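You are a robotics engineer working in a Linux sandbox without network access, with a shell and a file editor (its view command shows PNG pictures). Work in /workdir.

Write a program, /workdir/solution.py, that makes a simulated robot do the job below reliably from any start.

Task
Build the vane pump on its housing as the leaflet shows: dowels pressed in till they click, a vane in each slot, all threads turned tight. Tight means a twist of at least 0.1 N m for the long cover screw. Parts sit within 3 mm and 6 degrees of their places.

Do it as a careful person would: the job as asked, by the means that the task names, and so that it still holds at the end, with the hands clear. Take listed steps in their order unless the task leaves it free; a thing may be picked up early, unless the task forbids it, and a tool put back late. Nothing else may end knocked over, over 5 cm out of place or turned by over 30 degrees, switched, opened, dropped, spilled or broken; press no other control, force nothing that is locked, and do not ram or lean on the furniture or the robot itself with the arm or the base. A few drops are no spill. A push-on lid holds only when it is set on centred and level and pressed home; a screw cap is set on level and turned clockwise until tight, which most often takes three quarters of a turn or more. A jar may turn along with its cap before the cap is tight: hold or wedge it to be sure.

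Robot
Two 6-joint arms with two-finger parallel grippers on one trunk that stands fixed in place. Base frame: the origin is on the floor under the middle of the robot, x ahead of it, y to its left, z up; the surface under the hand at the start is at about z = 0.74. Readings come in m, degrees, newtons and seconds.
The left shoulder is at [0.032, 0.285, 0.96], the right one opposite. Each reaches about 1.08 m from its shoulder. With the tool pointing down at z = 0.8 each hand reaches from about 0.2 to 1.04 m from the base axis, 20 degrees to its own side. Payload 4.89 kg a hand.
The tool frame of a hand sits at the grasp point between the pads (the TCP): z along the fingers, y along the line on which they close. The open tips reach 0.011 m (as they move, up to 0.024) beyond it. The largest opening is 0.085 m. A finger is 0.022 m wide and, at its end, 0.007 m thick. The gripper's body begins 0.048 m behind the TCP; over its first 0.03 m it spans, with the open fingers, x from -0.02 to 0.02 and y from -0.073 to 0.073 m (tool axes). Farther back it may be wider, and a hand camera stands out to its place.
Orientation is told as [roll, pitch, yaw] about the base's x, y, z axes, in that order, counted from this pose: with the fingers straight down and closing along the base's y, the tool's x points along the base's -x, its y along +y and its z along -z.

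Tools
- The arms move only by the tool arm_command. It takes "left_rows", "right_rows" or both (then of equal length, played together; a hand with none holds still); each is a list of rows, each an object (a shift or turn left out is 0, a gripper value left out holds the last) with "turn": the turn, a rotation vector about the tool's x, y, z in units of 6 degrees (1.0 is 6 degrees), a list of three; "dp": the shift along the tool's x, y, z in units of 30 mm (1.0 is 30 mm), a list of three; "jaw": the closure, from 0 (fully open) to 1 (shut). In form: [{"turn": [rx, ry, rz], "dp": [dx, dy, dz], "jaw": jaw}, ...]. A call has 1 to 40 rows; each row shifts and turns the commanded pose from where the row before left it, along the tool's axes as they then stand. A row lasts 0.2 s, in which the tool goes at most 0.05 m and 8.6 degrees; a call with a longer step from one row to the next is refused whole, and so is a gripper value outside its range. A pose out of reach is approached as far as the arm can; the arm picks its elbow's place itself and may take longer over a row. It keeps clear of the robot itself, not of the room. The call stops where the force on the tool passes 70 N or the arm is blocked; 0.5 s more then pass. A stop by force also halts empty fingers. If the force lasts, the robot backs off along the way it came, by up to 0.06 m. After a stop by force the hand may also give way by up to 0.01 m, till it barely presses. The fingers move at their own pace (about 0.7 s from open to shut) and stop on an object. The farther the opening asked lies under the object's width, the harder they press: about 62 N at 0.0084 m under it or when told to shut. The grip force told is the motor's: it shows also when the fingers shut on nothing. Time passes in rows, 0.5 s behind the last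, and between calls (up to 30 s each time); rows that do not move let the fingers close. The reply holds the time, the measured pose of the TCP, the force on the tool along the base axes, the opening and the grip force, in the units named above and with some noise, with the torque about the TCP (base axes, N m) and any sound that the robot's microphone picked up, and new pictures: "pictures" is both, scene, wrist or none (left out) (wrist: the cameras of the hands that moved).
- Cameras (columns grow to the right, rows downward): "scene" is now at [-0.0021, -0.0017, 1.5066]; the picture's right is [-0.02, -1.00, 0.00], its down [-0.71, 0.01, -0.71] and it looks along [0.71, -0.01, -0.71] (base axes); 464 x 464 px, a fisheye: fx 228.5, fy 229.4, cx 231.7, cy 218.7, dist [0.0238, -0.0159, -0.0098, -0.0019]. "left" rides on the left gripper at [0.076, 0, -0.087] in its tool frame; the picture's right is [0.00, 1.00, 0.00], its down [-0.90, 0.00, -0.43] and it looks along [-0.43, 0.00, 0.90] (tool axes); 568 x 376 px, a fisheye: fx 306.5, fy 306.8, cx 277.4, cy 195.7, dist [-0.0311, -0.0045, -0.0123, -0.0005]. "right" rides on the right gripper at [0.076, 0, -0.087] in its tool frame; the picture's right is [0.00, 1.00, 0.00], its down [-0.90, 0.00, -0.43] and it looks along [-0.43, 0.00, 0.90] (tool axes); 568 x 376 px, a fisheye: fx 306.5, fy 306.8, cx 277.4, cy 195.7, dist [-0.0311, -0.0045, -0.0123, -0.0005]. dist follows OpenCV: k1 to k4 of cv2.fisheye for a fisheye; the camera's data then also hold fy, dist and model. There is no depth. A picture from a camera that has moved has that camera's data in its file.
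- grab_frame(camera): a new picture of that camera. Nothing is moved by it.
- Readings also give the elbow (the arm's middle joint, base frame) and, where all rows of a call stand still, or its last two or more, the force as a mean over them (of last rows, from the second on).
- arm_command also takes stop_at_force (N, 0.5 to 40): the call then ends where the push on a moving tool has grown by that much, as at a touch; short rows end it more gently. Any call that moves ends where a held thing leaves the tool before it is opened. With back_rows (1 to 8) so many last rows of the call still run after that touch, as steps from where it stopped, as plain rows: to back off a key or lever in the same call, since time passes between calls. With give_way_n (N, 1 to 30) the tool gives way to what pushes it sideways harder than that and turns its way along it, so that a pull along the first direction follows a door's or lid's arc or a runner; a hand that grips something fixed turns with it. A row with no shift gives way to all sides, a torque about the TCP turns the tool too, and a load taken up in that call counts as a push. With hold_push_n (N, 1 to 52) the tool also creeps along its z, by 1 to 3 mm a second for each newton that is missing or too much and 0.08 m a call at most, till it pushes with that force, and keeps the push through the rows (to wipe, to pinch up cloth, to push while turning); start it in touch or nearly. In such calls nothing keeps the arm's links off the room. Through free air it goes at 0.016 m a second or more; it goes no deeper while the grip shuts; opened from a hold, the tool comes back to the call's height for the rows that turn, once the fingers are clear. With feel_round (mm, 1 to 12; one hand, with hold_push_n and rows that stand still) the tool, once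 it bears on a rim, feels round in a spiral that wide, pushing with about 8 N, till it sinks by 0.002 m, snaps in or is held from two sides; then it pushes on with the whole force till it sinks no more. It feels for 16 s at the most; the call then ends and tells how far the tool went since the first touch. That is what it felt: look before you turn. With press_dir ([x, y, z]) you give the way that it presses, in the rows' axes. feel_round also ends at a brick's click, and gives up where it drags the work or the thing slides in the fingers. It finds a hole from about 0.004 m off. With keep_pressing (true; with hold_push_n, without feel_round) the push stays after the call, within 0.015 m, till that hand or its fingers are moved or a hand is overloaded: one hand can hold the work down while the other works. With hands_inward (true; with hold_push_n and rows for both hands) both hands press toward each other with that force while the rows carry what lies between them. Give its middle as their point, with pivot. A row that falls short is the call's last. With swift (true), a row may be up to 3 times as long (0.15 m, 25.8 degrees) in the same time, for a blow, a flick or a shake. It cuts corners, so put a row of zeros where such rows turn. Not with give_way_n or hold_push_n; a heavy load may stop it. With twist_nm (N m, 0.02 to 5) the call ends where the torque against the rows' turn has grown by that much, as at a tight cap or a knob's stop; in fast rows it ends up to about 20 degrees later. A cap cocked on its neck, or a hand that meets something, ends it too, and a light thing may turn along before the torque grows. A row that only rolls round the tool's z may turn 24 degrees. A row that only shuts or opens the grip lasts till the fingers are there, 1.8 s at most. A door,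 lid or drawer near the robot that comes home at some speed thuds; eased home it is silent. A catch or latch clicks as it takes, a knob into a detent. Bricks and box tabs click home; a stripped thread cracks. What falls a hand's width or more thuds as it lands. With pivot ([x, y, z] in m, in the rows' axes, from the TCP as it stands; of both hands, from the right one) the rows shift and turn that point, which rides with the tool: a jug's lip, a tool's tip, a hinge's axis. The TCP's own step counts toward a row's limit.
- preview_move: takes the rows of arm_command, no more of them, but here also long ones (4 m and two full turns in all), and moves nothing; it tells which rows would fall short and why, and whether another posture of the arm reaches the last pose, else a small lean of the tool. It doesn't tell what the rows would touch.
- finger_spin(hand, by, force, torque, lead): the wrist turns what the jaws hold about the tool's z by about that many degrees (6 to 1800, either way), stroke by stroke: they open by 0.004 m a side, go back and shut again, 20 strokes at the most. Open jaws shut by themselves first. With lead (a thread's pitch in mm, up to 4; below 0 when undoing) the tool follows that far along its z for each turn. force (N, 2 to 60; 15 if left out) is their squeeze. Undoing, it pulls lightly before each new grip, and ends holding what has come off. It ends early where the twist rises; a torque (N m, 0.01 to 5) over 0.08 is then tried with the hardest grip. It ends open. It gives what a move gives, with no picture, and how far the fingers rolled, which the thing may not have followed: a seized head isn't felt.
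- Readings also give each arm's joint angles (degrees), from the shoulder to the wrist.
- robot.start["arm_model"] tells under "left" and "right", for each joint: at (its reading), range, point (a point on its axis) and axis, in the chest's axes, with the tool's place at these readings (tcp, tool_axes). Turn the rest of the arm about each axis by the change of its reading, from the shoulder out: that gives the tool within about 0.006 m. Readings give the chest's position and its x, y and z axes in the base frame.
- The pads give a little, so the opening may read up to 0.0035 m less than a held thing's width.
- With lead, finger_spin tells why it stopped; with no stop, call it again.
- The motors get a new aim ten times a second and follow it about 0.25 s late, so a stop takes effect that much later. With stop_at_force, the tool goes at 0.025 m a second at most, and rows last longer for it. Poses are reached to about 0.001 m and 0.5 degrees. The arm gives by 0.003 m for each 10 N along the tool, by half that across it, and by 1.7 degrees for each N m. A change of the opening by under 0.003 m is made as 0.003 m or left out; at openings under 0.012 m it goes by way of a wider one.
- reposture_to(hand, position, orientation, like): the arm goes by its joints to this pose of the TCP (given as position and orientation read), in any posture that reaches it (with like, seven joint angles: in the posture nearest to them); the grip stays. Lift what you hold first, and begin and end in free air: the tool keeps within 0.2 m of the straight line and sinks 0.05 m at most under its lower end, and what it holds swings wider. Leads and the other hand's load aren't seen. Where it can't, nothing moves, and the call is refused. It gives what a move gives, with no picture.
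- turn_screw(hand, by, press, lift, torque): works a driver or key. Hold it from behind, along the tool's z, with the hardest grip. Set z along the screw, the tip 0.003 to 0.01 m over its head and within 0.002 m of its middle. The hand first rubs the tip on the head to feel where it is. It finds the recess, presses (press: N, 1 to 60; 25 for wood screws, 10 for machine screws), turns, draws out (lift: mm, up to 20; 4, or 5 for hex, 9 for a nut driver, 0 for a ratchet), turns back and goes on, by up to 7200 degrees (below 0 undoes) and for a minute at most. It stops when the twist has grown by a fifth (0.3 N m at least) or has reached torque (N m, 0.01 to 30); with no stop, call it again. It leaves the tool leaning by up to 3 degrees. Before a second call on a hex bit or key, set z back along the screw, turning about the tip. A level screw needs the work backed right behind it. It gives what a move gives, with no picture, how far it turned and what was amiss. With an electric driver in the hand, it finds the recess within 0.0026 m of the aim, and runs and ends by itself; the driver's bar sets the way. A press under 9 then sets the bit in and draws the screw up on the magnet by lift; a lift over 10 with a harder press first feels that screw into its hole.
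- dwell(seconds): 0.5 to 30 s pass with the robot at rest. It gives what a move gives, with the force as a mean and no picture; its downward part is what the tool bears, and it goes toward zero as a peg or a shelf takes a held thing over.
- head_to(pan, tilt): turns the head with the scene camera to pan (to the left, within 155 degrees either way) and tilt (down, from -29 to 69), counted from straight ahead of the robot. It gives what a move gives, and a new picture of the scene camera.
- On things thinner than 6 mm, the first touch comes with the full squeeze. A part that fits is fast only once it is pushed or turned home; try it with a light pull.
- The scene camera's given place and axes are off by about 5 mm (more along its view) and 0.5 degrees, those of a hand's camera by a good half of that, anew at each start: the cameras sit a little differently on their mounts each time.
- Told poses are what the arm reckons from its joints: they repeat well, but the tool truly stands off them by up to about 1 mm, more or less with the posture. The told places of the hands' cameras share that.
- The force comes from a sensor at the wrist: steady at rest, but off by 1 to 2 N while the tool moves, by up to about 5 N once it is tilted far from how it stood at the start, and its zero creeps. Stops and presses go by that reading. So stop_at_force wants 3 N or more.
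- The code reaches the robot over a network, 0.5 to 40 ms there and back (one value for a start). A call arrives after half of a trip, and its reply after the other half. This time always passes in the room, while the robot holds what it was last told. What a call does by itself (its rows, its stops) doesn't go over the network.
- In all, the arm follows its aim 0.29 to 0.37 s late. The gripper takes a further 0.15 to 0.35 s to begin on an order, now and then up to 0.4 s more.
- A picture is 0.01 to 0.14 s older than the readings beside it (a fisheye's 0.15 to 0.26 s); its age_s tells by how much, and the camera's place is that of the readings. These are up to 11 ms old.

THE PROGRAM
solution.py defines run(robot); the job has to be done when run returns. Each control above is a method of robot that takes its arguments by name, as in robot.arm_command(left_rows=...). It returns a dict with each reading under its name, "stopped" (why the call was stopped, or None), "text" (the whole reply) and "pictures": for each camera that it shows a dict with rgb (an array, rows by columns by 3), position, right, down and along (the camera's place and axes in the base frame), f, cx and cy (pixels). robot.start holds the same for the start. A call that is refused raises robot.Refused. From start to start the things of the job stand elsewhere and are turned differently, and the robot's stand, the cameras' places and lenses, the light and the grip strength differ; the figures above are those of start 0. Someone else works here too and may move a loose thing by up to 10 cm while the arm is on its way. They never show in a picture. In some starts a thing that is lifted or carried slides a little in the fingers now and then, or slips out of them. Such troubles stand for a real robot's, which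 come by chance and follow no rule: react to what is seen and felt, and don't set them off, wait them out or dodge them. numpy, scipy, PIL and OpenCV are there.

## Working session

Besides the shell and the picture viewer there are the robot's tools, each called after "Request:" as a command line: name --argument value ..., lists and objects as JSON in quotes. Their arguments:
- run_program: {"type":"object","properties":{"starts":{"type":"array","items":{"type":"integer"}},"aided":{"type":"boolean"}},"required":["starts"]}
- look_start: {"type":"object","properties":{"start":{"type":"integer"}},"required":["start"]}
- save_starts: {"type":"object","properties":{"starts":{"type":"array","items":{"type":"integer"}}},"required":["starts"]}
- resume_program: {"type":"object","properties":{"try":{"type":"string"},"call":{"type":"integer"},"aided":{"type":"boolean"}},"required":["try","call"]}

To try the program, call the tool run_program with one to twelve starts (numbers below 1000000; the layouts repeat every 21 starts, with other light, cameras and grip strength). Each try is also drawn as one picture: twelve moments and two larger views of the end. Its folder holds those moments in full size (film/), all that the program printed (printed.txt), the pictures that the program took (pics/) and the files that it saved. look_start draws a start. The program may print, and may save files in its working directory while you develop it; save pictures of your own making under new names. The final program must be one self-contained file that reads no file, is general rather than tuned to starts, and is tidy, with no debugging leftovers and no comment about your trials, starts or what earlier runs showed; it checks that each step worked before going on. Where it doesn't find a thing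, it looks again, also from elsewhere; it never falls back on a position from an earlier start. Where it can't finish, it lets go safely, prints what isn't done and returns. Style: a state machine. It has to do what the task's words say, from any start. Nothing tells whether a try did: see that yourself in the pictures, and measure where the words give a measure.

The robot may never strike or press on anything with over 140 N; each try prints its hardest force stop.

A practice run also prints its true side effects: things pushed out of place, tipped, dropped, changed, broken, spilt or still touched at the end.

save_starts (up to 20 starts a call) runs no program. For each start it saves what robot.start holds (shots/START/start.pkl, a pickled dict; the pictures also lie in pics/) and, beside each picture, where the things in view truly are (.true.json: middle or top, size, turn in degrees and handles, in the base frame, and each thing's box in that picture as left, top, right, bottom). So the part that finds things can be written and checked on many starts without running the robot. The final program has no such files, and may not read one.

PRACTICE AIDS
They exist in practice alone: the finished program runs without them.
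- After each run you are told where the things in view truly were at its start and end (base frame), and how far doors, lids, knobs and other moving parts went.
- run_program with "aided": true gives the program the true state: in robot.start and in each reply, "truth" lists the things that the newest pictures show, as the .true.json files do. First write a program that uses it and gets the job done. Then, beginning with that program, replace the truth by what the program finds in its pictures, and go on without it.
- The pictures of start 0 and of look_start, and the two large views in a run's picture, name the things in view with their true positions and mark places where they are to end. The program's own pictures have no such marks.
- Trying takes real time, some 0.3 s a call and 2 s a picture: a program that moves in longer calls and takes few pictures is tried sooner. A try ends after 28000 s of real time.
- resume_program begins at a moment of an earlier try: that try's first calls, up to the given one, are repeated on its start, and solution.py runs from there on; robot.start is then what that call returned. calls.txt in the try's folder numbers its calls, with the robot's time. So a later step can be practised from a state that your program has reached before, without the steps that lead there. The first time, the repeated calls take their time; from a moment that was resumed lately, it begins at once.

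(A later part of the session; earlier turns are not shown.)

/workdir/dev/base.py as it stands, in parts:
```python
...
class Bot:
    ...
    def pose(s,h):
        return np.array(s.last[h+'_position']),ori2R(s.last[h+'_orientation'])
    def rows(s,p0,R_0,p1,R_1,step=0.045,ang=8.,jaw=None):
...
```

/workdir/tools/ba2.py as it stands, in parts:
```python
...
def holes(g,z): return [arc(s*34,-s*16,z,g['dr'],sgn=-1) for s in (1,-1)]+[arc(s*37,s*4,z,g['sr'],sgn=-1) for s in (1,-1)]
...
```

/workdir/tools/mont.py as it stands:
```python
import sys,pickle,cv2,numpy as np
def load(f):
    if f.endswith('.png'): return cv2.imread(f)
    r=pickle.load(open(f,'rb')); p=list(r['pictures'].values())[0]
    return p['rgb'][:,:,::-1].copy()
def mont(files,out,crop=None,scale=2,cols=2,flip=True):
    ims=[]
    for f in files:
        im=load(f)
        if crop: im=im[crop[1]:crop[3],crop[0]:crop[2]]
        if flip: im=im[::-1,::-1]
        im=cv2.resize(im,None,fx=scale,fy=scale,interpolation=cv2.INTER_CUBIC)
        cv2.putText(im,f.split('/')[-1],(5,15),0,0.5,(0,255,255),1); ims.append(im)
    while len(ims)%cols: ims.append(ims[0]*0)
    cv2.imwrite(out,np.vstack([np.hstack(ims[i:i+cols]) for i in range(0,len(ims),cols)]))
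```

```bash
mkdir -p /workdir/src; cd /workdir/src
cat > a_geometry.py <<'EOF'
"""Builds the vane pump: finds the parts with the hand cameras, stacks them on the housing, tightens the screws.

Lengths are in mm and angles in degrees, in the robot's base frame. A pose is a 4 x 4 matrix. A part's own frame
has its origin in the middle of its underside and its x along its long side.
"""
import itertools
from dataclasses import dataclass, field

import cv2
import numpy as np
from scipy import fft
from scipy.spatial.transform import Rotation

TABLE = 740.0
HANDS = ("left", "right")


# ---------------------------------------------------------------------------------------------------- geometry

def pose(x=0.0, y=0.0, z=0.0, yaw=0.0, pitch=0.0, roll=0.0):
    m = np.eye(4)
    m[:3, :3] = Rotation.from_euler("xyz", [roll, pitch, yaw], degrees=True).as_matrix()
    m[:3, 3] = x, y, z
    return m


DOWN = pose(pitch=180.0)  # the tool with its fingers straight down, closing along y


def inverse(m):
    out = np.eye(4)
    out[:3, :3] = m[:3, :3].T
    out[:3, 3] = -m[:3, :3].T @ m[:3, 3]
    return out


def carry(m, points):
    return np.asarray(points, float) @ m[:3, :3].T + m[:3, 3]


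def shifted(m, shift):
    out = m.copy()
    out[:3, 3] += shift
    return out


def raised(m, height):
    return shifted(m, (0.0, 0.0, height))


def nudged(m, step):
    """The pose after a shift and a turn (six numbers) along its own axes."""
    change = np.eye(4)
    change[:3, :3] = Rotation.from_rotvec(step[3:], degrees=True).as_matrix()
    change[:3, 3] = step[:3]
    return m @ change


def step_between(a, b):
    """The shift and turn, along a's axes, that lead from a to b."""
    change = inverse(a) @ b
    return np.concatenate([change[:3, 3], Rotation.from_matrix(change[:3, :3]).as_rotvec(degrees=True)])


def wrapped(angle, period=360.0):
    return (angle + period / 2) % period - period / 2


def yaw_of(m):
    return float(np.degrees(np.arctan2(m[1, 0], m[0, 0])))


def lean_of(m):
    return float(np.degrees(np.arccos(min(abs(m[2, 2]), 1.0))))


def levelled(m):
    return pose(*m[:3, 3], yaw_of(m))


def apart(a, b):
    """How far two poses lie from each other, seen from above."""
    return float(np.hypot(*(a[:2, 3] - b[:2, 3])))


def size(vector):
    return float(np.linalg.norm(vector))


@dataclass
class Box:
    frame: np.ndarray
    half: np.ndarray

    @staticmethod
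    def spanning(xs, ys, zs):
        ends = np.sort(np.array([xs, ys, zs], float))
        return Box(pose(*ends.mean(1)), (ends[:, 1] - ends[:, 0]) / 2)

    def at(self, m):
        return Box(m @ self.frame, self.half)

    def hides(self, eye, points, margin=0.0):
        """Which of the points the box hides from the eye."""
        to_box = inverse(self.frame)
        start = carry(to_box, eye)
        way = carry(to_box, points) - start
        way[np.abs(way) < 1e-9] = 1e-9
        half = self.half + margin
        a, b = (-half - start) / way, (half - start) / way
        enter, leave = np.minimum(a, b).max(-1), np.maximum(a, b).min(-1)
        return (enter < leave) & (leave > 0) & (enter < 1)

    def distance(self, points):
        """From the box's surface; below zero inside it."""
        q = np.abs(carry(inverse(self.frame), points)) - self.half
        return np.linalg.norm(np.maximum(q, 0), axis=-1) + np.minimum(q.max(-1), 0)

    def lattice(self, spacing):
        axes = [np.linspace(-h, h, int(np.ceil(2 * h / spacing)) + 1) for h in self.half]
        return carry(self.frame, np.stack(np.meshgrid(*axes), -1).reshape(-1, 3))


def block(length, width, bottom, top, x=0.0, y=0.0):
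    return Box.spanning((x - length / 2, x + length / 2), (y - width / 2, y + width / 2), (bottom, top))
EOF
cat > b_shapes.py <<'EOF'


# ------------------------------------------------------------------------------------------- shapes of the things
# An edge is a list of rows (x, y, z, tx, ty, tz): points with the edge's direction there.

def arc(x, y, z, radius, first=0.0, last=360.0, radius_y=None, spacing=2.5):
    radius_y = radius_y or radius
    count = max(int(np.radians(last - first) * radius / spacing), int((last - first) / 26), 2)
    a = np.radians(first + (last - first) * (np.arange(count) + 0.5) / count)
    along = np.stack([-radius * np.sin(a), radius_y * np.cos(a), 0 * a], 1)
    points = np.stack([x + radius * np.cos(a), y + radius_y * np.sin(a), z + 0 * a], 1)
    return np.hstack([points, along / np.linalg.norm(along, axis=1, keepdims=True)])


def line(a, b, spacing=3.0):
    a, b = np.array(a, float), np.array(b, float)
    count = max(int(size(b - a) / spacing), 2)
    points = a + (b - a) * ((np.arange(count) + 0.5) / count)[:, None]
    return np.hstack([points, np.tile((b - a) / size(b - a), (count, 1))])


def edges_at(m, edges):
    return np.hstack([carry(m, edges[:, :3]), edges[:, 3:] @ m[:3, :3].T])


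def all_round(edges, times):
    return np.vstack([edges_at(pose(yaw=360 * i / times), edges) for i in range(times)])


def outline(length, width, z, corner, spacing=3.0):
    a, b = length / 2, width / 2
    half = [line((a, corner - b, z), (a, b - corner, z), spacing), line((a - corner, b, z), (corner - a, b, z), spacing)]
    if corner > 3:
        half += [arc(a - corner, b - corner, z, corner, 0, 90), arc(corner - a, b - corner, z, corner, 90, 180)]
    return all_round(np.vstack(half), 2)


DOWEL_HOLES = ((34.0, -16.0), (-34.0, 16.0))
SCREW_HOLES = ((37.0, 4.0), (-37.0, -4.0))


def face(z, dowel_radius, screw_radius, length=91.6, width=57.6):
    """What all the stacked parts have in common: the outline and the four holes."""
    return np.vstack([outline(length, width, z, 15.0)] + [arc(x, y, z, dowel_radius) for x, y in DOWEL_HOLES]
                     + [arc(x, y, z, screw_radius) for x, y in SCREW_HOLES])


def ports(z):
    return all_round(np.vstack([arc(0, 0, z, 17.0, 28, 62), arc(0, 0, z, 22.0, 28, 62)]), 4)


def rotor_face(z):
    sides = [line((9.0, y, z), (20.0, y, z), 1.5) for y in (-2.85, 2.85)]
    return all_round(np.vstack(sides + [arc(0, 0, z, 20.8, 11, 49, spacing=2.0)]), 6)


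@dataclass
class Shape:
    name: str
    height: float
    face: np.ndarray  # the edges in the plane by which it is searched for
    solids: list  # boxes that hold all of it
    period: float = 180.0  # it looks the same after this turn; 0 if it is round
    more: list = field(default_factory=list)  # edges in other planes
    cores: list = field(default_factory=list)  # boxes inside it that hide some of its own edges

    def __post_init__(self):
        self.edges = np.vstack([self.face] + self.more)
        self.radius = float(np.hypot(self.edges[:, 0], self.edges[:, 1]).max())


def rounded_core(bottom, top):
    return [block(91, 36, bottom, top - 0.3), block(83, 49, bottom, top - 0.3), block(70, 57, bottom, top - 0.3)]


FLANGE = [outline(124, 80, 7, 8.0, 4.0)] + [arc(x, y, 7, 3.15) for x in (-54, 54) for y in (-32, 32)]
HOUSING = Shape("housing", 34.0, np.vstack([face(34, 3.15, 2.95, 92, 58), ports(34), arc(0, 0, 34, 12.25)]),
                [block(124, 80, 0, 7), block(92, 58, 0, 34), block(131, 26, 7, 33)], more=FLANGE,
                cores=rounded_core(7, 34) + [block(131, 24, 8, 31)])
PLATE = Shape("port plate", 8.0, np.vstack([face(8, 4.3, 3.4), ports(8), arc(0, 0, 8, 6.45)]), [block(92, 58, 0, 8)])
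RING = Shape("cam ring", 20.0, np.vstack([face(20, 4.3, 3.4), arc(0, 0, 20, 26.1, radius_y=21.65)]),
             [block(92, 58, 0, 20)])
COVER = Shape("cover", 24.0, face(10, 4.3, 3.4), [block(92, 58, 0, 10), block(30, 30, 0, 24)],
              more=[arc(0, 0, 24, 14.0)], cores=[block(29, 14, 10, 23), block(14, 29, 10, 23), block(24, 24, 10, 23)])
ROTOR = Shape("rotor", 51.0, rotor_face(38.7), [block(42, 42, 0, 39), block(12, 12, 0, 51)], period=60.0,
              more=[arc(0, 0, 51, 4.83)], cores=[block(12, 12, 39, 50)])
SEAL = Shape("lip seal", 8.0, np.vstack([arc(0, 0, 8, r, spacing=2.0) for r in (7.2, 10.0, 12.0)]),
             [block(24, 24, 0, 8)], period=0.0)
DOWEL_RACK = Shape("dowel rack", 59.0, outline(124, 48, 23, 2.0), [block(124, 48, 0, 23)])
VANE_RACK = Shape("vane rack", 24.0, outline(116, 72, 12, 2.0), [block(116, 72, 0, 12)])
SCREW_RACK = Shape("screw rack", 53.0, outline(72, 28, 32, 2.0), [block(72, 28, 0, 32)])
EOF
cat > c_vision.py <<'EOF'


# ------------------------------------------------------------------------------------------------------ vision

class View:
    """One picture of a hand camera. `mount` corrects the camera's told place; `screens` are boxes in its way."""

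    def __init__(self, picture, mount, screens):
        self.rgb = picture["rgb"].astype(np.float32)
        u, _, vt = np.linalg.svd(np.array([picture["right"], picture["down"], picture["along"]], float).T)
        self.told = np.eye(4)
        self.told[:3, :3] = u @ vt
        self.told[:3, 3] = 1000 * np.asarray(picture["position"])
        self.focal = np.array([picture["f"], picture["fy"]])
        self.centre = np.array([picture["cx"], picture["cy"]])
        self.dist = picture["dist"]
        self.mount = mount
        self.screens = screens

    @property
    def frame(self):
        return nudged(self.told, self.mount)

    def pixels(self, points, frame=None):
        q = carry(inverse(self.frame if frame is None else frame), points)
        off_axis = np.hypot(q[..., 0], q[..., 1]) + 1e-9
        t = np.minimum(np.arctan2(off_axis, q[..., 2]), 1.3)
        k, t2 = self.dist, t * t
        bent = t * (1 + t2 * (k[0] + t2 * (k[1] + t2 * (k[2] + t2 * k[3]))))
        return q[..., :2] * (bent / off_axis)[..., None] * self.focal + self.centre

    def sees(self, points, boxes=(), border=6):
        uv = self.pixels(points)
        height, width = self.rgb.shape[:2]
        seen = (uv > border).all(-1) & (uv[..., 0] < width - border) & (uv[..., 1] < height - border)
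        seen &= np.linalg.norm((uv - self.centre) / self.focal, axis=-1) < 0.93
        eye = self.frame[:3, 3]
        for box in itertools.chain(self.screens, boxes):
            seen &= ~box.hides(eye, points)
        return seen

    def colours(self, uv):
        uv = np.atleast_2d(uv.astype(np.float32))
        return cv2.remap(self.rgb, uv[..., 0], uv[..., 1], cv2.INTER_CUBIC, borderMode=cv2.BORDER_REPLICATE)

    def plan(self, grid):
        """The picture laid onto a grid of points, and which of them it shows."""
        coarse = self.sees(grid[::3, ::3]).astype(np.uint8)
        seen = cv2.resize(cv2.erode(coarse, np.ones((3, 3))), grid.shape[1::-1], interpolation=cv2.INTER_NEAREST)
        return self.colours(self.pixels(grid)), seen > 0

    def trace(self, edges, reach):
        """Looks across each edge point for the strongest step of colour: its pixel, the normal, found or not."""
        uv = self.pixels(edges[:, :3])
        along = self.pixels(edges[:, :3] + 0.1 * edges[:, 3:]) - uv
        along /= np.linalg.norm(along, axis=1, keepdims=True) + 1e-9
        normal = np.stack([-along[:, 1], along[:, 0]], 1)
        offsets = np.arange(-reach - 1, reach + 1.01, 0.25)
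        across = uv[:, None] + offsets[:, None] * normal[:, None]
        profile = sum(self.colours(across + side * along[:, None]) for side in (-0.7, 0.0, 0.7)) / 3
        step = np.linalg.norm(profile[:, 6:] - profile[:, :-6], axis=2)
        offsets = offsets[3:-3]
        best = np.argmax(step[:, 1:-1] * (1 - 0.3 * (offsets[1:-1] / reach) ** 2), 1) + 1
        before, peak, after = (step[np.arange(len(best)), best + i] for i in (-1, 0, 1))
        found = (peak >= 0.98 * np.maximum(before, after)) & (peak > 18) & (best > 1) & (best < len(offsets) - 2)
        fine = np.clip(0.5 * (before - after) / np.minimum(before - 2 * peak + after, -1e-6), -1, 1)
        return uv + (offsets[best] + 0.25 * fine)[:, None] * normal, normal, found


@dataclass
class Match:
    pose: np.ndarray
    support: float  # the share of the edge points in view that the pictures confirm
    seen: float  # the share of the edge points that the best picture has in view


ON_TABLE = (30.0, 30.0, 1.0, 0.2, 0.2, 30.0)  # how far a fit may move a thing along and about its axes
MOUNT_PLAY = np.array([3.0, 3.0, 4.0, 0.4, 0.4, 0.4])


def fit(views, shape, guess, play=ON_TABLE, reaches=(5, 3, 2, 1.5), boxes=(), calibrate=False):
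    """Moves the shape till its edges lie on those of the pictures; with `calibrate`, the cameras' mount too."""
    play = np.array(play, float)
    if not shape.period:
        play[5] = 1e-3
    mount = views[0].mount
    spread = np.concatenate([play, MOUNT_PLAY]) if calibrate else play
    unknown = np.concatenate([np.zeros(6), mount])[:len(spread)]

    def misses(x, traces):
        m = nudged(guess, x[:6])
        return np.concatenate([
            ((view.pixels(carry(m, points), nudged(view.told, x[6:]) if calibrate else None) - uv) * normal).sum(1)
            for view, points, uv, normal in traces])

    for reach in reaches:
        m = nudged(guess, unknown[:6])
        edges = edges_at(m, shape.edges)
        cores = [core.at(m) for core in shape.cores] + list(boxes)
        traces, in_view = [], []
        for view in views:
            seen = view.sees(edges[:, :3], cores)
            if seen.sum() >= 6:
                uv, normal, found = view.trace(edges[seen], reach)
                traces.append((view, shape.edges[seen][found, :3], uv[found], normal[found]))
                in_view.append(seen.sum())
        if sum(len(trace[1]) for trace in traces) < 6:
            return Match(guess, 0.0, 0.0)
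        miss = misses(unknown, traces)
        slopes = np.stack([(misses(unknown + 0.01 * e, traces) - miss) / 0.01 for e in np.eye(len(spread))], 1)
        change = np.zeros(len(spread))
        for _ in range(6):
            weight = 1 / (1 + ((miss + slopes @ change) / (0.25 * reach)) ** 2) ** 2
            normal_matrix = slopes.T @ (slopes * weight[:, None]) + np.diag(spread ** -2.0)
            change = -np.linalg.solve(normal_matrix, slopes.T @ (weight * miss) + unknown / spread ** 2)
        unknown = unknown + change
        if calibrate:
            mount[:] = unknown[6:]
    confirmed = (np.abs(miss + slopes @ change) < 0.7).sum()
    return Match(nudged(guess, unknown[:6]), confirmed / sum(in_view), max(in_view) / len(shape.edges))


def plan_grid(xs, ys, z, cell):
    x, y = np.meshgrid(np.arange(*xs, cell), np.arange(*ys, cell), indexing="ij")
    return np.stack([x, y, np.full_like(x, z)], -1)


def edge_field(views, grid):
    """Per grid point, the direction of the edge that the views agree on, as a complex number of twice its angle."""
    total, weights = 0.0, 1e-9
    for view in views:
        image, seen = view.plan(grid)
        gx, gy = (cv2.Scharr(image, cv2.CV_32F, *order) / 32 for order in ((0, 1), (1, 0)))
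        doubled = (gx * gx - gy * gy).sum(-1) + 2j * (gx * gy).sum(-1)
        offset = view.frame[:3, 3] - grid
        weight = seen * (100 * offset[..., 2] / (offset ** 2).sum(-1)) ** 2
        total = total + weight * doubled / (np.abs(doubled) + 200)
        weights = weights + weight
    return (total / weights).astype(np.complex64)


def search(views, shape, xs, ys, base=TABLE, cell=1.5, count=4):
    """The likeliest poses of a level shape whose middle lies in the given ranges."""
    pad = shape.radius + 5
    grid = plan_grid((xs[0] - pad, xs[1] + pad), (ys[0] - pad, ys[1] + pad), base + shape.face[0, 2], cell)
    padded = [fft.next_fast_len(n) for n in grid.shape[:2]]
    spectrum = fft.fft2(edge_field(views, grid), padded)
    spectrum *= np.exp(-2 * (0.6 * np.pi) ** 2 * np.add.outer(*(fft.fftfreq(n) ** 2 for n in padded)))
    turns = max(int(np.radians(shape.period) * shape.radius / (2 * cell)), 1)
    best, best_yaw = np.full(padded, -1.0), np.zeros(padded)
    for yaw in np.arange(turns) * shape.period / turns:
        edges = edges_at(pose(yaw=yaw), shape.face)
        stencil = np.zeros(padded, np.complex64)
        np.add.at(stencil, tuple(np.round(edges[:, :2].T / cell).astype(int)), -(edges[:, 3] + 1j * edges[:, 4]) ** 2)
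        score = fft.ifft2(spectrum * fft.fft2(stencil).conj()).real / len(edges)
        best_yaw[score > best] = yaw
        best = np.maximum(best, score)
    best = best[:grid.shape[0], :grid.shape[1]]
    best[(np.abs(grid[..., :2] - [np.mean(xs), np.mean(ys)]) > [np.ptp(xs) / 2, np.ptp(ys) / 2]).any(-1)] = -1
    guesses = []
    while len(guesses) < count and best.max() > 0.1:
        at = np.unravel_index(best.argmax(), best.shape)
        guesses.append((float(best[at]), pose(*grid[at][:2], base, best_yaw[at])))
        best[np.linalg.norm(grid - grid[at], axis=-1) < 0.6 * shape.radius] = -1
    return guesses
EOF
cat > d_hand.py <<'EOF'


# ------------------------------------------------------------------------------------------- the hand and the arm

FULL_OPENING = 85.2
CAMERA = pose(76.0, 0.0, -87.0, pitch=-25.3)  # in the tool's frame


def tip_reach(opening):
    """How far the fingertips stand out beyond the TCP."""
    return -32.5 + float(np.sqrt(57.15 ** 2 - (opening / 2 - 6) ** 2))


def fingers(opening, margin=0.0):
    """The fingers and their links as boxes in the tool's frame."""
    h, tip, m = opening / 2, tip_reach(opening), margin
    parts = []
    for side in (-1, 1):
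        parts += [Box.spanning((-11 - m, 11 + m), (side * (h - m), side * (h + 7.5 + m)), (tip - 38, tip + m)),
                  Box.spanning((-8 - m, 8 + m), (side * h, side * (h + 14 + m)), (tip - 38, tip - 14)),
                  Box.spanning((-19 - m, 19 + m), (side * (h - 3 - m), side * (h + 32)), (tip - 58, tip - 36 + m)),
                  Box.spanning((-20, 20), (side * min(h - 3, 12.0), side * 73), (-80, tip - 56))]
    return parts + [Box.spanning((-20, 20), (-40, 40), (-80, -48))]
EOF
cd /workdir; cat > tools/lib.py <<'EOF'
import glob,pickle,time,sys
_src=''.join(open(f).read() for f in sorted(glob.glob('/workdir/src/[a-y]_*.py')))
exec(compile(_src,'lib','exec'),globals())
CAM_IN_TOOL=np.eye(4); CAM_IN_TOOL[:3,:3]=np.array([[0,1,0],[-.9043,0,-.427],[-.427,0,.9043]]).T; CAM_IN_TOOL[:3,3]=76,0,-87
def loadview(f,mount=None,opening=85.2):
    r=pickle.load(open(f,'rb')); p=list(r['pictures'].values())[0]
    v=View(p,np.zeros(6) if mount is None else mount,[])
    v.tool=v.told@inverse(CAM_IN_TOOL); v.screens=[b.at(v.tool) for b in fingers(opening,2.0)]
    v.truth=r.get('truth'); return v
def overlay(v,items,S=2,crop=None,flip=True):
    im=cv2.resize(v.rgb.clip(0,255).astype(np.uint8)[:,:,::-1],None,fx=S,fy=S,interpolation=cv2.INTER_CUBIC)
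    allq=[]
    for shape,m in items:
        P=carry(m,shape.edges[:,:3]); ok=v.sees(P,[c.at(m) for c in shape.cores]); q=v.pixels(P); allq.append(q)
        for p,o in zip(q,ok):
            if np.abs(p).max()<2000: cv2.circle(im,tuple(np.round(((p+.5)*S-.5)*16).astype(int)),13,(0,0,255) if o else (255,0,255),-1,cv2.LINE_AA,4)
    if crop:
        c=np.vstack(allq).mean(0)*S; w,h=crop
        x0=int(np.clip(c[0]-w/2,0,im.shape[1]-w)); y0=int(np.clip(c[1]-h/2,0,im.shape[0]-h)); im=im[y0:y0+h,x0:x0+w]
    return im[::-1,::-1].copy() if flip else im
def tile(ims,cols,out):
    ims=list(ims)
    while len(ims)%cols: ims.append(ims[0]*0)
    cv2.imwrite(out,np.vstack([np.hstack(ims[i:i+cols]) for i in range(0,len(ims),cols)]))
def show(m): return '(%.1f %.1f %.1f y%.1f l%.1f)'%(*m[:3,3],yaw_of(m),lean_of(m))
EOF
cat > tools/t1.py <<'EOF'
from lib import *
ims=[]
for k,op in ((0,85.2),(3,59.6),(7,25.6),(9,8.5)):
    v=loadview('/workdir/runs/005_start0/jaw%02d.pkl'%k,np.array([0.92,0.21,2.23,-0.22,-0.17,0.03]),op)
    g=plan_grid((-400,400),(-600,600),0,2.0); P=carry(v.tool@pose(-150,0,200),g)
    hid=np.zeros(P.shape[:2],bool)
    for b in v.screens: hid|=b.hides(v.frame[:3,3],P)
    hid=hid.astype(np.uint8); e=(cv2.dilate(hid,np.ones((3,3)))-hid)>0
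    im=(255*(v.rgb/255)**0.6).astype(np.uint8)[:,:,::-1].copy()
    for q in v.pixels(P[e]): cv2.circle(im,tuple(q.astype(int)),0,(0,0,255))
    ims.append(im[::-1,::-1][:220])
tile(ims,2,'/workdir/view/a.png')
EOF
cd tools; python t1.py
```

```text
Traceback (most recent call last):
  File "/workdir/tools/t1.py", line 4, in <module>
    v=loadview('/workdir/runs/005_start0/jaw%02d.pkl'%k,np.array([0.92,0.21,2.23,-0.22,-0.17,0.03]),op)
  File "/workdir/tools/lib.py", line 6, in loadview
    r=pickle.load(open(f,'rb')); p=list(r['pictures'].values())[0]
                  ~~~~^^^^^^^^
FileNotFoundError: [Errno 2] No such file or directory: '/workdir/runs/005_start0/jaw03.pkl'
```

View /workdir/view/a.png

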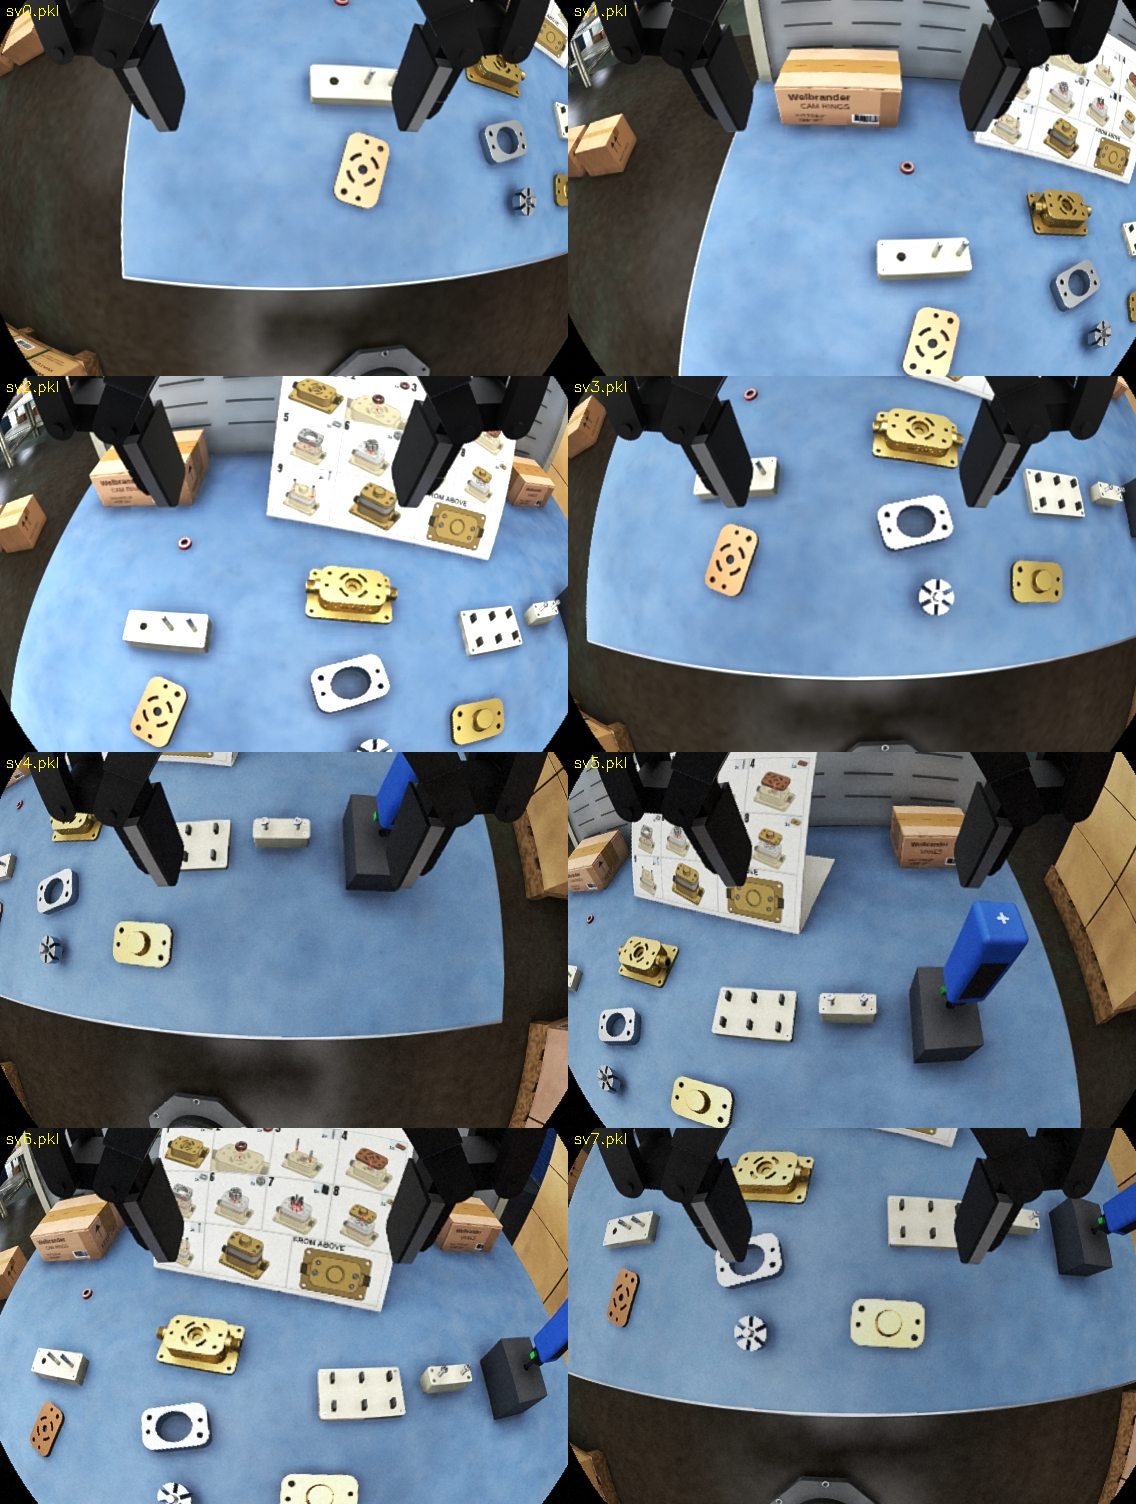

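```bash
cd /workdir/tools; rm ../view/*.png; ls ../runs/005_start0/jaw*; sed -i 's/((0,85.2),(3,59.6),(7,25.6),(9,8.5))/((0,85.2),(4,51.1),(8,17),(10,0))/' t1.py; python t1.py
```

```text
../runs/005_start0/jaw00.pkl
../runs/005_start0/jaw02.pkl
../runs/005_start0/jaw04.pkl
../runs/005_start0/jaw06.pkl
../runs/005_start0/jaw08.pkl
../runs/005_start0/jaw09.pkl
../runs/005_start0/jaw10.pkl
```

View /workdir/view/a.png

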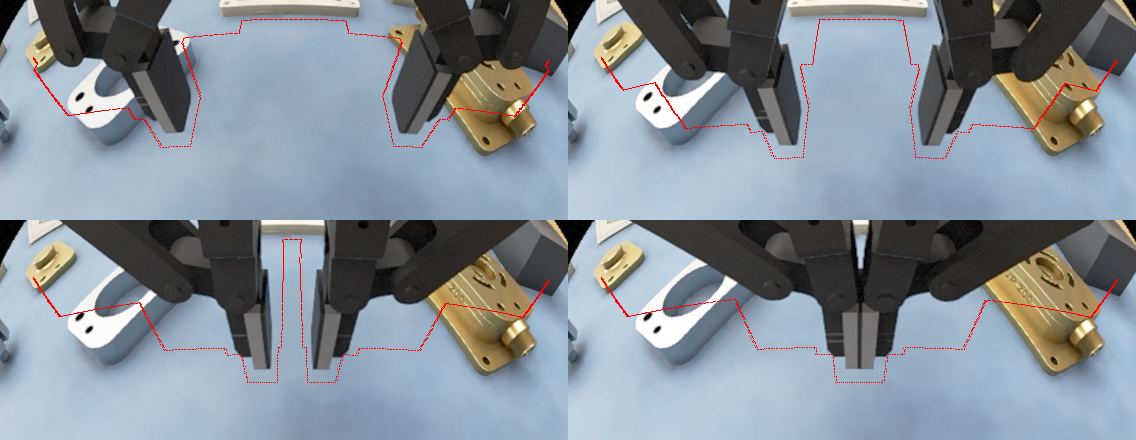

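```bash
cd /workdir/src; python - <<'EOF'
s=open('d_hand.py').read()
a=s.index("    for side in (-1, 1):"); b=s.index("    return parts +")
s=s[:a]+'''    for side in (-1, 1):
        parts += [Box.spanning((-11 - m, 11 + m), (side * (h - m), side * (h + 7 + m)), (tip - 38, tip + m)),
                  Box.spanning((-7 - m, 7 + m), (side * h, side * (h + 14 + m)), (tip - 45, tip - 9 + m)),
                  Box.spanning((-19, 19), (side * (h - m), side * (h + 18)), (tip - 70, tip - 47 + m)),
                  Box.spanning((-10, 10), (side * h, side * (h + 35)), (tip - 70, tip - 44 + m)),
                  Box.spanning((-10, 10), (side * h * 0.6, side * min(h + 52, 73)), (-80, tip - 57))]
'''+s[b:]
s=s.replace("(-40, 40), (-80, -48))","(-40, 40), (-80, -50))")
open('d_hand.py','w').write(s)
EOF
cd ../tools; python t1.py
cat > t2.py <<'EOF'
from lib import *
NAMES={'housing':'vane pump housing','port plate':'bronze port plate','cam ring':'cam ring','cover':'vane pump cover','rotor':'slotted rotor','lip seal':'lip seal'}
def truths(vs):
    T={}
    for v in vs:
        for t in v.truth: T.setdefault(t['name'],{})[tuple(t.get('centre',[0,0,0]))]=t
    out={}
    for k,n in NAMES.items():
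        t=list(T[n].values())[0]; out[k]=pose(*(np.array(t['centre'][:2])*1000),740,t['yaw'])
    c=lambda n: np.mean([k for k in T[n]],0)[:2]*1000
    out['vane rack']=pose(*c('carbon vane'),740,90); out['screw rack']=pose(*c('long cover screw'),740,90); out['dowel rack']=pose(*(c('stepped dowel')+[0,29]),740,90)
    return out
if __name__=='__main__':
  for s in map(int,sys.argv[1:]):
    vs=[loadview('/workdir/runs/008_start%d/sv%d.pkl'%(s,i)) for i in range(8)]
    T=truths(vs); t0=time.time()
    for sh in (HOUSING,PLATE,RING,COVER,ROTOR,SEAL,DOWEL_RACK,VANE_RACK,SCREW_RACK):
        res=[]
        for g,ys in ((vs[:4],(-100,600)),(vs[4:],(-600,100))):
            for sc,m in search(g,sh,(600,1150),ys):
                f=fit(g,sh,m,reaches=(3,2,1.5),play=(10,10,3,.2,.2,10))
                res.append((f.support,sc,f.seen,apart(f.pose,T[sh.name]),wrapped(yaw_of(f.pose)-yaw_of(T[sh.name]),sh.period or 1e-9)))
        res.sort(reverse=True)
        good=[r for r in res if r[3]<10]; bad=[r for r in res if r[3]>=10]
        print(s,'%-10s'%sh.name,'good',' '.join('%.2f/%.2f/d%.0f/a%.0f'%(r[0],r[1],r[3],r[4]) for r in good),' | bad %.2f/%.2f maxsc %.2f'%(bad[0][0],bad[0][1],max(r[1] for r in bad)))
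    print('t',time.time()-t0)
EOF
python t2.py 0 5 9
```

```text
0 housing    good 0.74/0.50/d4/a0  | bad 0.41/0.47 maxsc 0.47
0 port plate good 0.60/0.71/d6/a0  | bad 0.51/0.51 maxsc 0.51
0 cam ring   good 0.76/0.69/d4/a-1 0.67/0.73/d3/a0  | bad 0.29/0.20 maxsc 0.38
0 cover      good 0.59/0.61/d6/a1  | bad 0.53/0.54 maxsc 0.63
0 rotor      good 0.81/0.65/d5/a-0  | bad 0.41/0.21 maxsc 0.23
0 lip seal   good 0.46/0.70/d7/a-0  | bad 0.33/0.31 maxsc 0.36
0 dowel rack good 0.55/0.73/d7/a0  | bad 0.58/0.40 maxsc 0.47
0 vane rack  good 0.89/0.80/d5/a0  | bad 0.48/0.41 maxsc 0.41
0 screw rack good 0.85/0.81/d4/a0  | bad 0.56/0.40 maxsc 0.47
t 10.288779497146606
5 housing    good 0.88/0.70/d6/a-0 0.58/0.61/d4/a-1  | bad 0.35/0.47 maxsc 0.48
5 port plate good 0.79/0.61/d7/a-0  | bad 0.43/0.46 maxsc 0.46
5 cam ring   good 0.64/0.69/d6/a0 0.58/0.62/d4/a-0  | bad 0.58/0.43 maxsc 0.43
5 cover      good 0.57/0.62/d5/a-1  | bad 0.68/0.69 maxsc 0.69
5 rotor      good 0.64/0.61/d5/a-1 0.58/0.58/d6/a-1  | bad 0.30/0.21 maxsc 0.23
5 lip seal   good 0.58/0.41/d8/a0 0.45/0.74/d5/a-0  | bad 0.39/0.38 maxsc 0.41
5 dowel rack good 0.71/0.73/d7/a0  | bad 0.47/0.36 maxsc 0.45
5 vane rack  good 0.50/0.75/d5/a-0  | bad 0.56/0.40 maxsc 0.43
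5 screw rack good 0.39/0.60/d4/a-2  | bad 0.54/0.61 maxsc 0.61
t 10.615167379379272
9 housing    good 0.66/0.52/d1/a-0 0.65/0.51/d1/a-0  | bad 0.30/0.21 maxsc 0.40
9 port plate good 0.78/0.81/d0/a-1 0.75/0.64/d2/a-0  | bad 0.49/0.59 maxsc 0.59
9 cam ring   good 0.54/0.76/d3/a-0  | bad 0.56/0.48 maxsc 0.48
9 cover      good 0.57/0.77/d2/a-0  | bad 0.67/0.80 maxsc 0.80
9 rotor      good 0.79/0.60/d2/a0  | bad 0.42/0.22 maxsc 0.26
9 lip seal   good 0.37/0.75/d2/a0  | bad 0.39/0.34 maxsc 0.36
9 dowel rack good 0.69/0.83/d2/a-0  | bad 0.58/0.38 maxsc 0.50
9 vane rack  good 0.76/0.83/d2/a-0  | bad 0.55/0.36 maxsc 0.44
9 screw rack good 0.64/0.77/d1/a-0  | bad 0.69/0.52 maxsc 0.52
t 10.592551708221436
```

View /workdir/view/a.png

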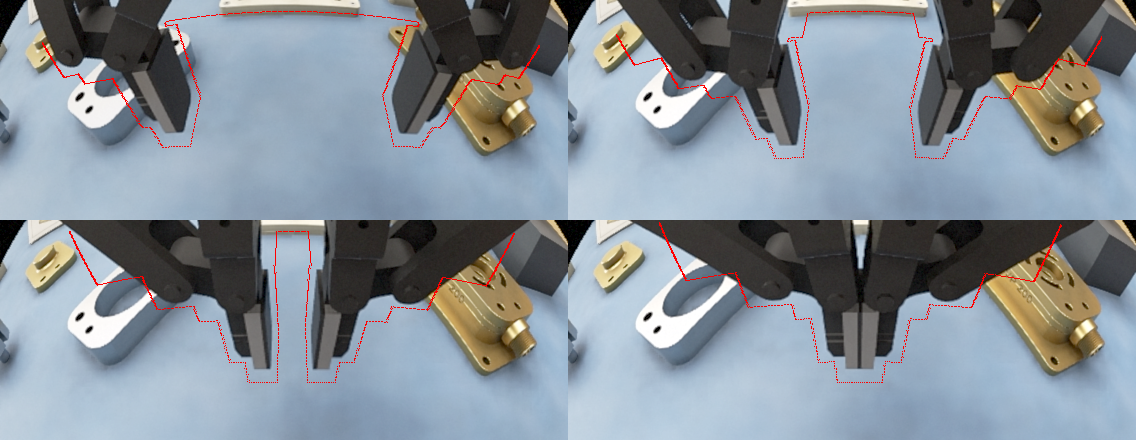

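```bash
cd /workdir/tools; cat > t3.py <<'EOF'
from lib import *
MR=np.array([0.92,0.21,2.23,-0.22,-0.17,0.03]); ML=np.array([2.15,-0.07,-2.59,0.27,0.47,-0.03])
def ortho(f,m,c,z,half,res,g=10):
    v=loadview('/workdir/runs/'+f+'.pkl',m)
    G=plan_grid((c[0]-half,c[0]+half),(c[1]-half,c[1]+half),z,res); im=v.colours(v.pixels(G))
    im=(255*(im.clip(0,255)/255)**0.6).astype(np.uint8)[:,:,::-1].copy(); ov=im.copy(); n=im.shape[0]
    for i in range(-20,21):
        k=int(n/2+i*g/res); col=(0,255,0) if i else (0,0,255); cv2.line(ov,(k,0),(k,n),col); cv2.line(ov,(0,k),(n,k),col)
    im=cv2.addWeighted(ov,.25,im,.75,0)[::-1,::-1].copy(); cv2.putText(im,f.split('/')[1]+' z%.0f'%z,(3,12),0,.45,(0,255,255)); return im
if __name__=='__main__':
    ims=[ortho('008_start0/sv4',MR,(850,-370),808,70,.5),ortho('008_start0/sv5',MR,(850,-370),808,70,.5),ortho('008_start0/sv6',MR,(850,-370),808,70,.5),ortho('006_start0/driver0',MR,(850,-370),964,35,.25)]
    ims+=[ortho('006_start0/screw0',MR,(870,-250),770.4,42,.3),ortho('006_start0/screw0',MR,(870,-230),791.4,14,.1,2),ortho('006_start0/screw3',MR,(870,-230),791.4,14,.1,2),ortho('006_start0/vane0',MR,(840,-120),762.4,14,.1,2)]
    tile(ims,4,'/workdir/view/a.png')
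EOF
python t3.py
```

```text
(no output)
```

View /workdir/view/a.png

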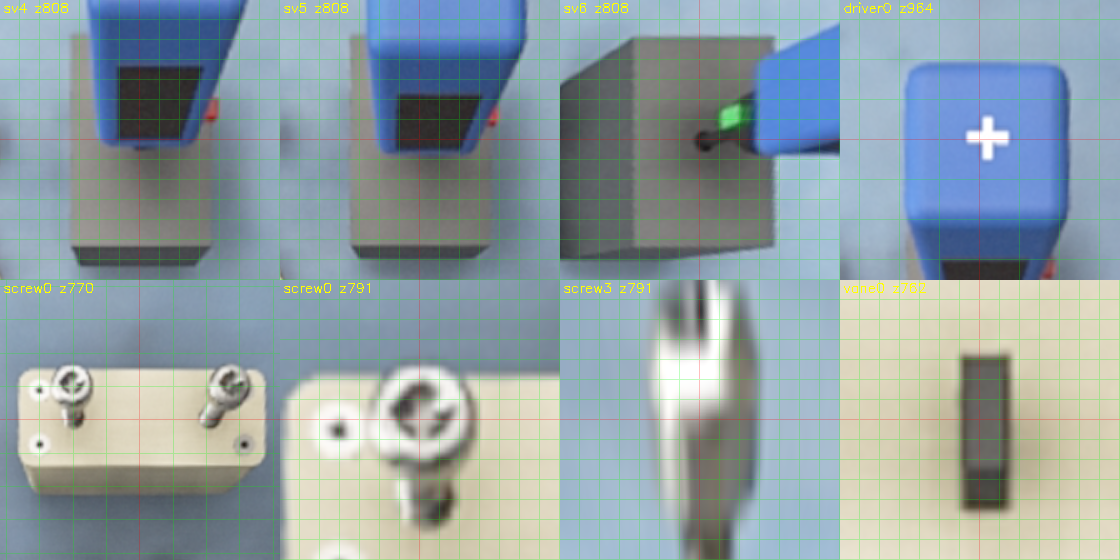

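```bash
cd /workdir/tools; ls ../runs/006_start0/film | head -20; python -c "
from mont import *
import cv2,numpy as np
mont(['../runs/006_start0/%s.pkl'%n for n in ('dgrip','dheld','dside')],'../view/a.png',crop=(200,130,360,376),scale=2,cols=3)
a=cv2.imread('../view/a.png')
import glob
f=sorted(glob.glob('../runs/006_start0/film/*'))
b=cv2.imread(f[5]); print(b.shape)
cv2.imwrite('../view/b.png',b)
"
```

```text
00_0s.png
01_17s.png
02_29s.png
03_50s.png
04_68s.png
05_83s.png
06_106s.png
07_119s.png
08_148s.png
09_175s.png
10_197s.png
11_223s.png
(400, 640, 3)
```

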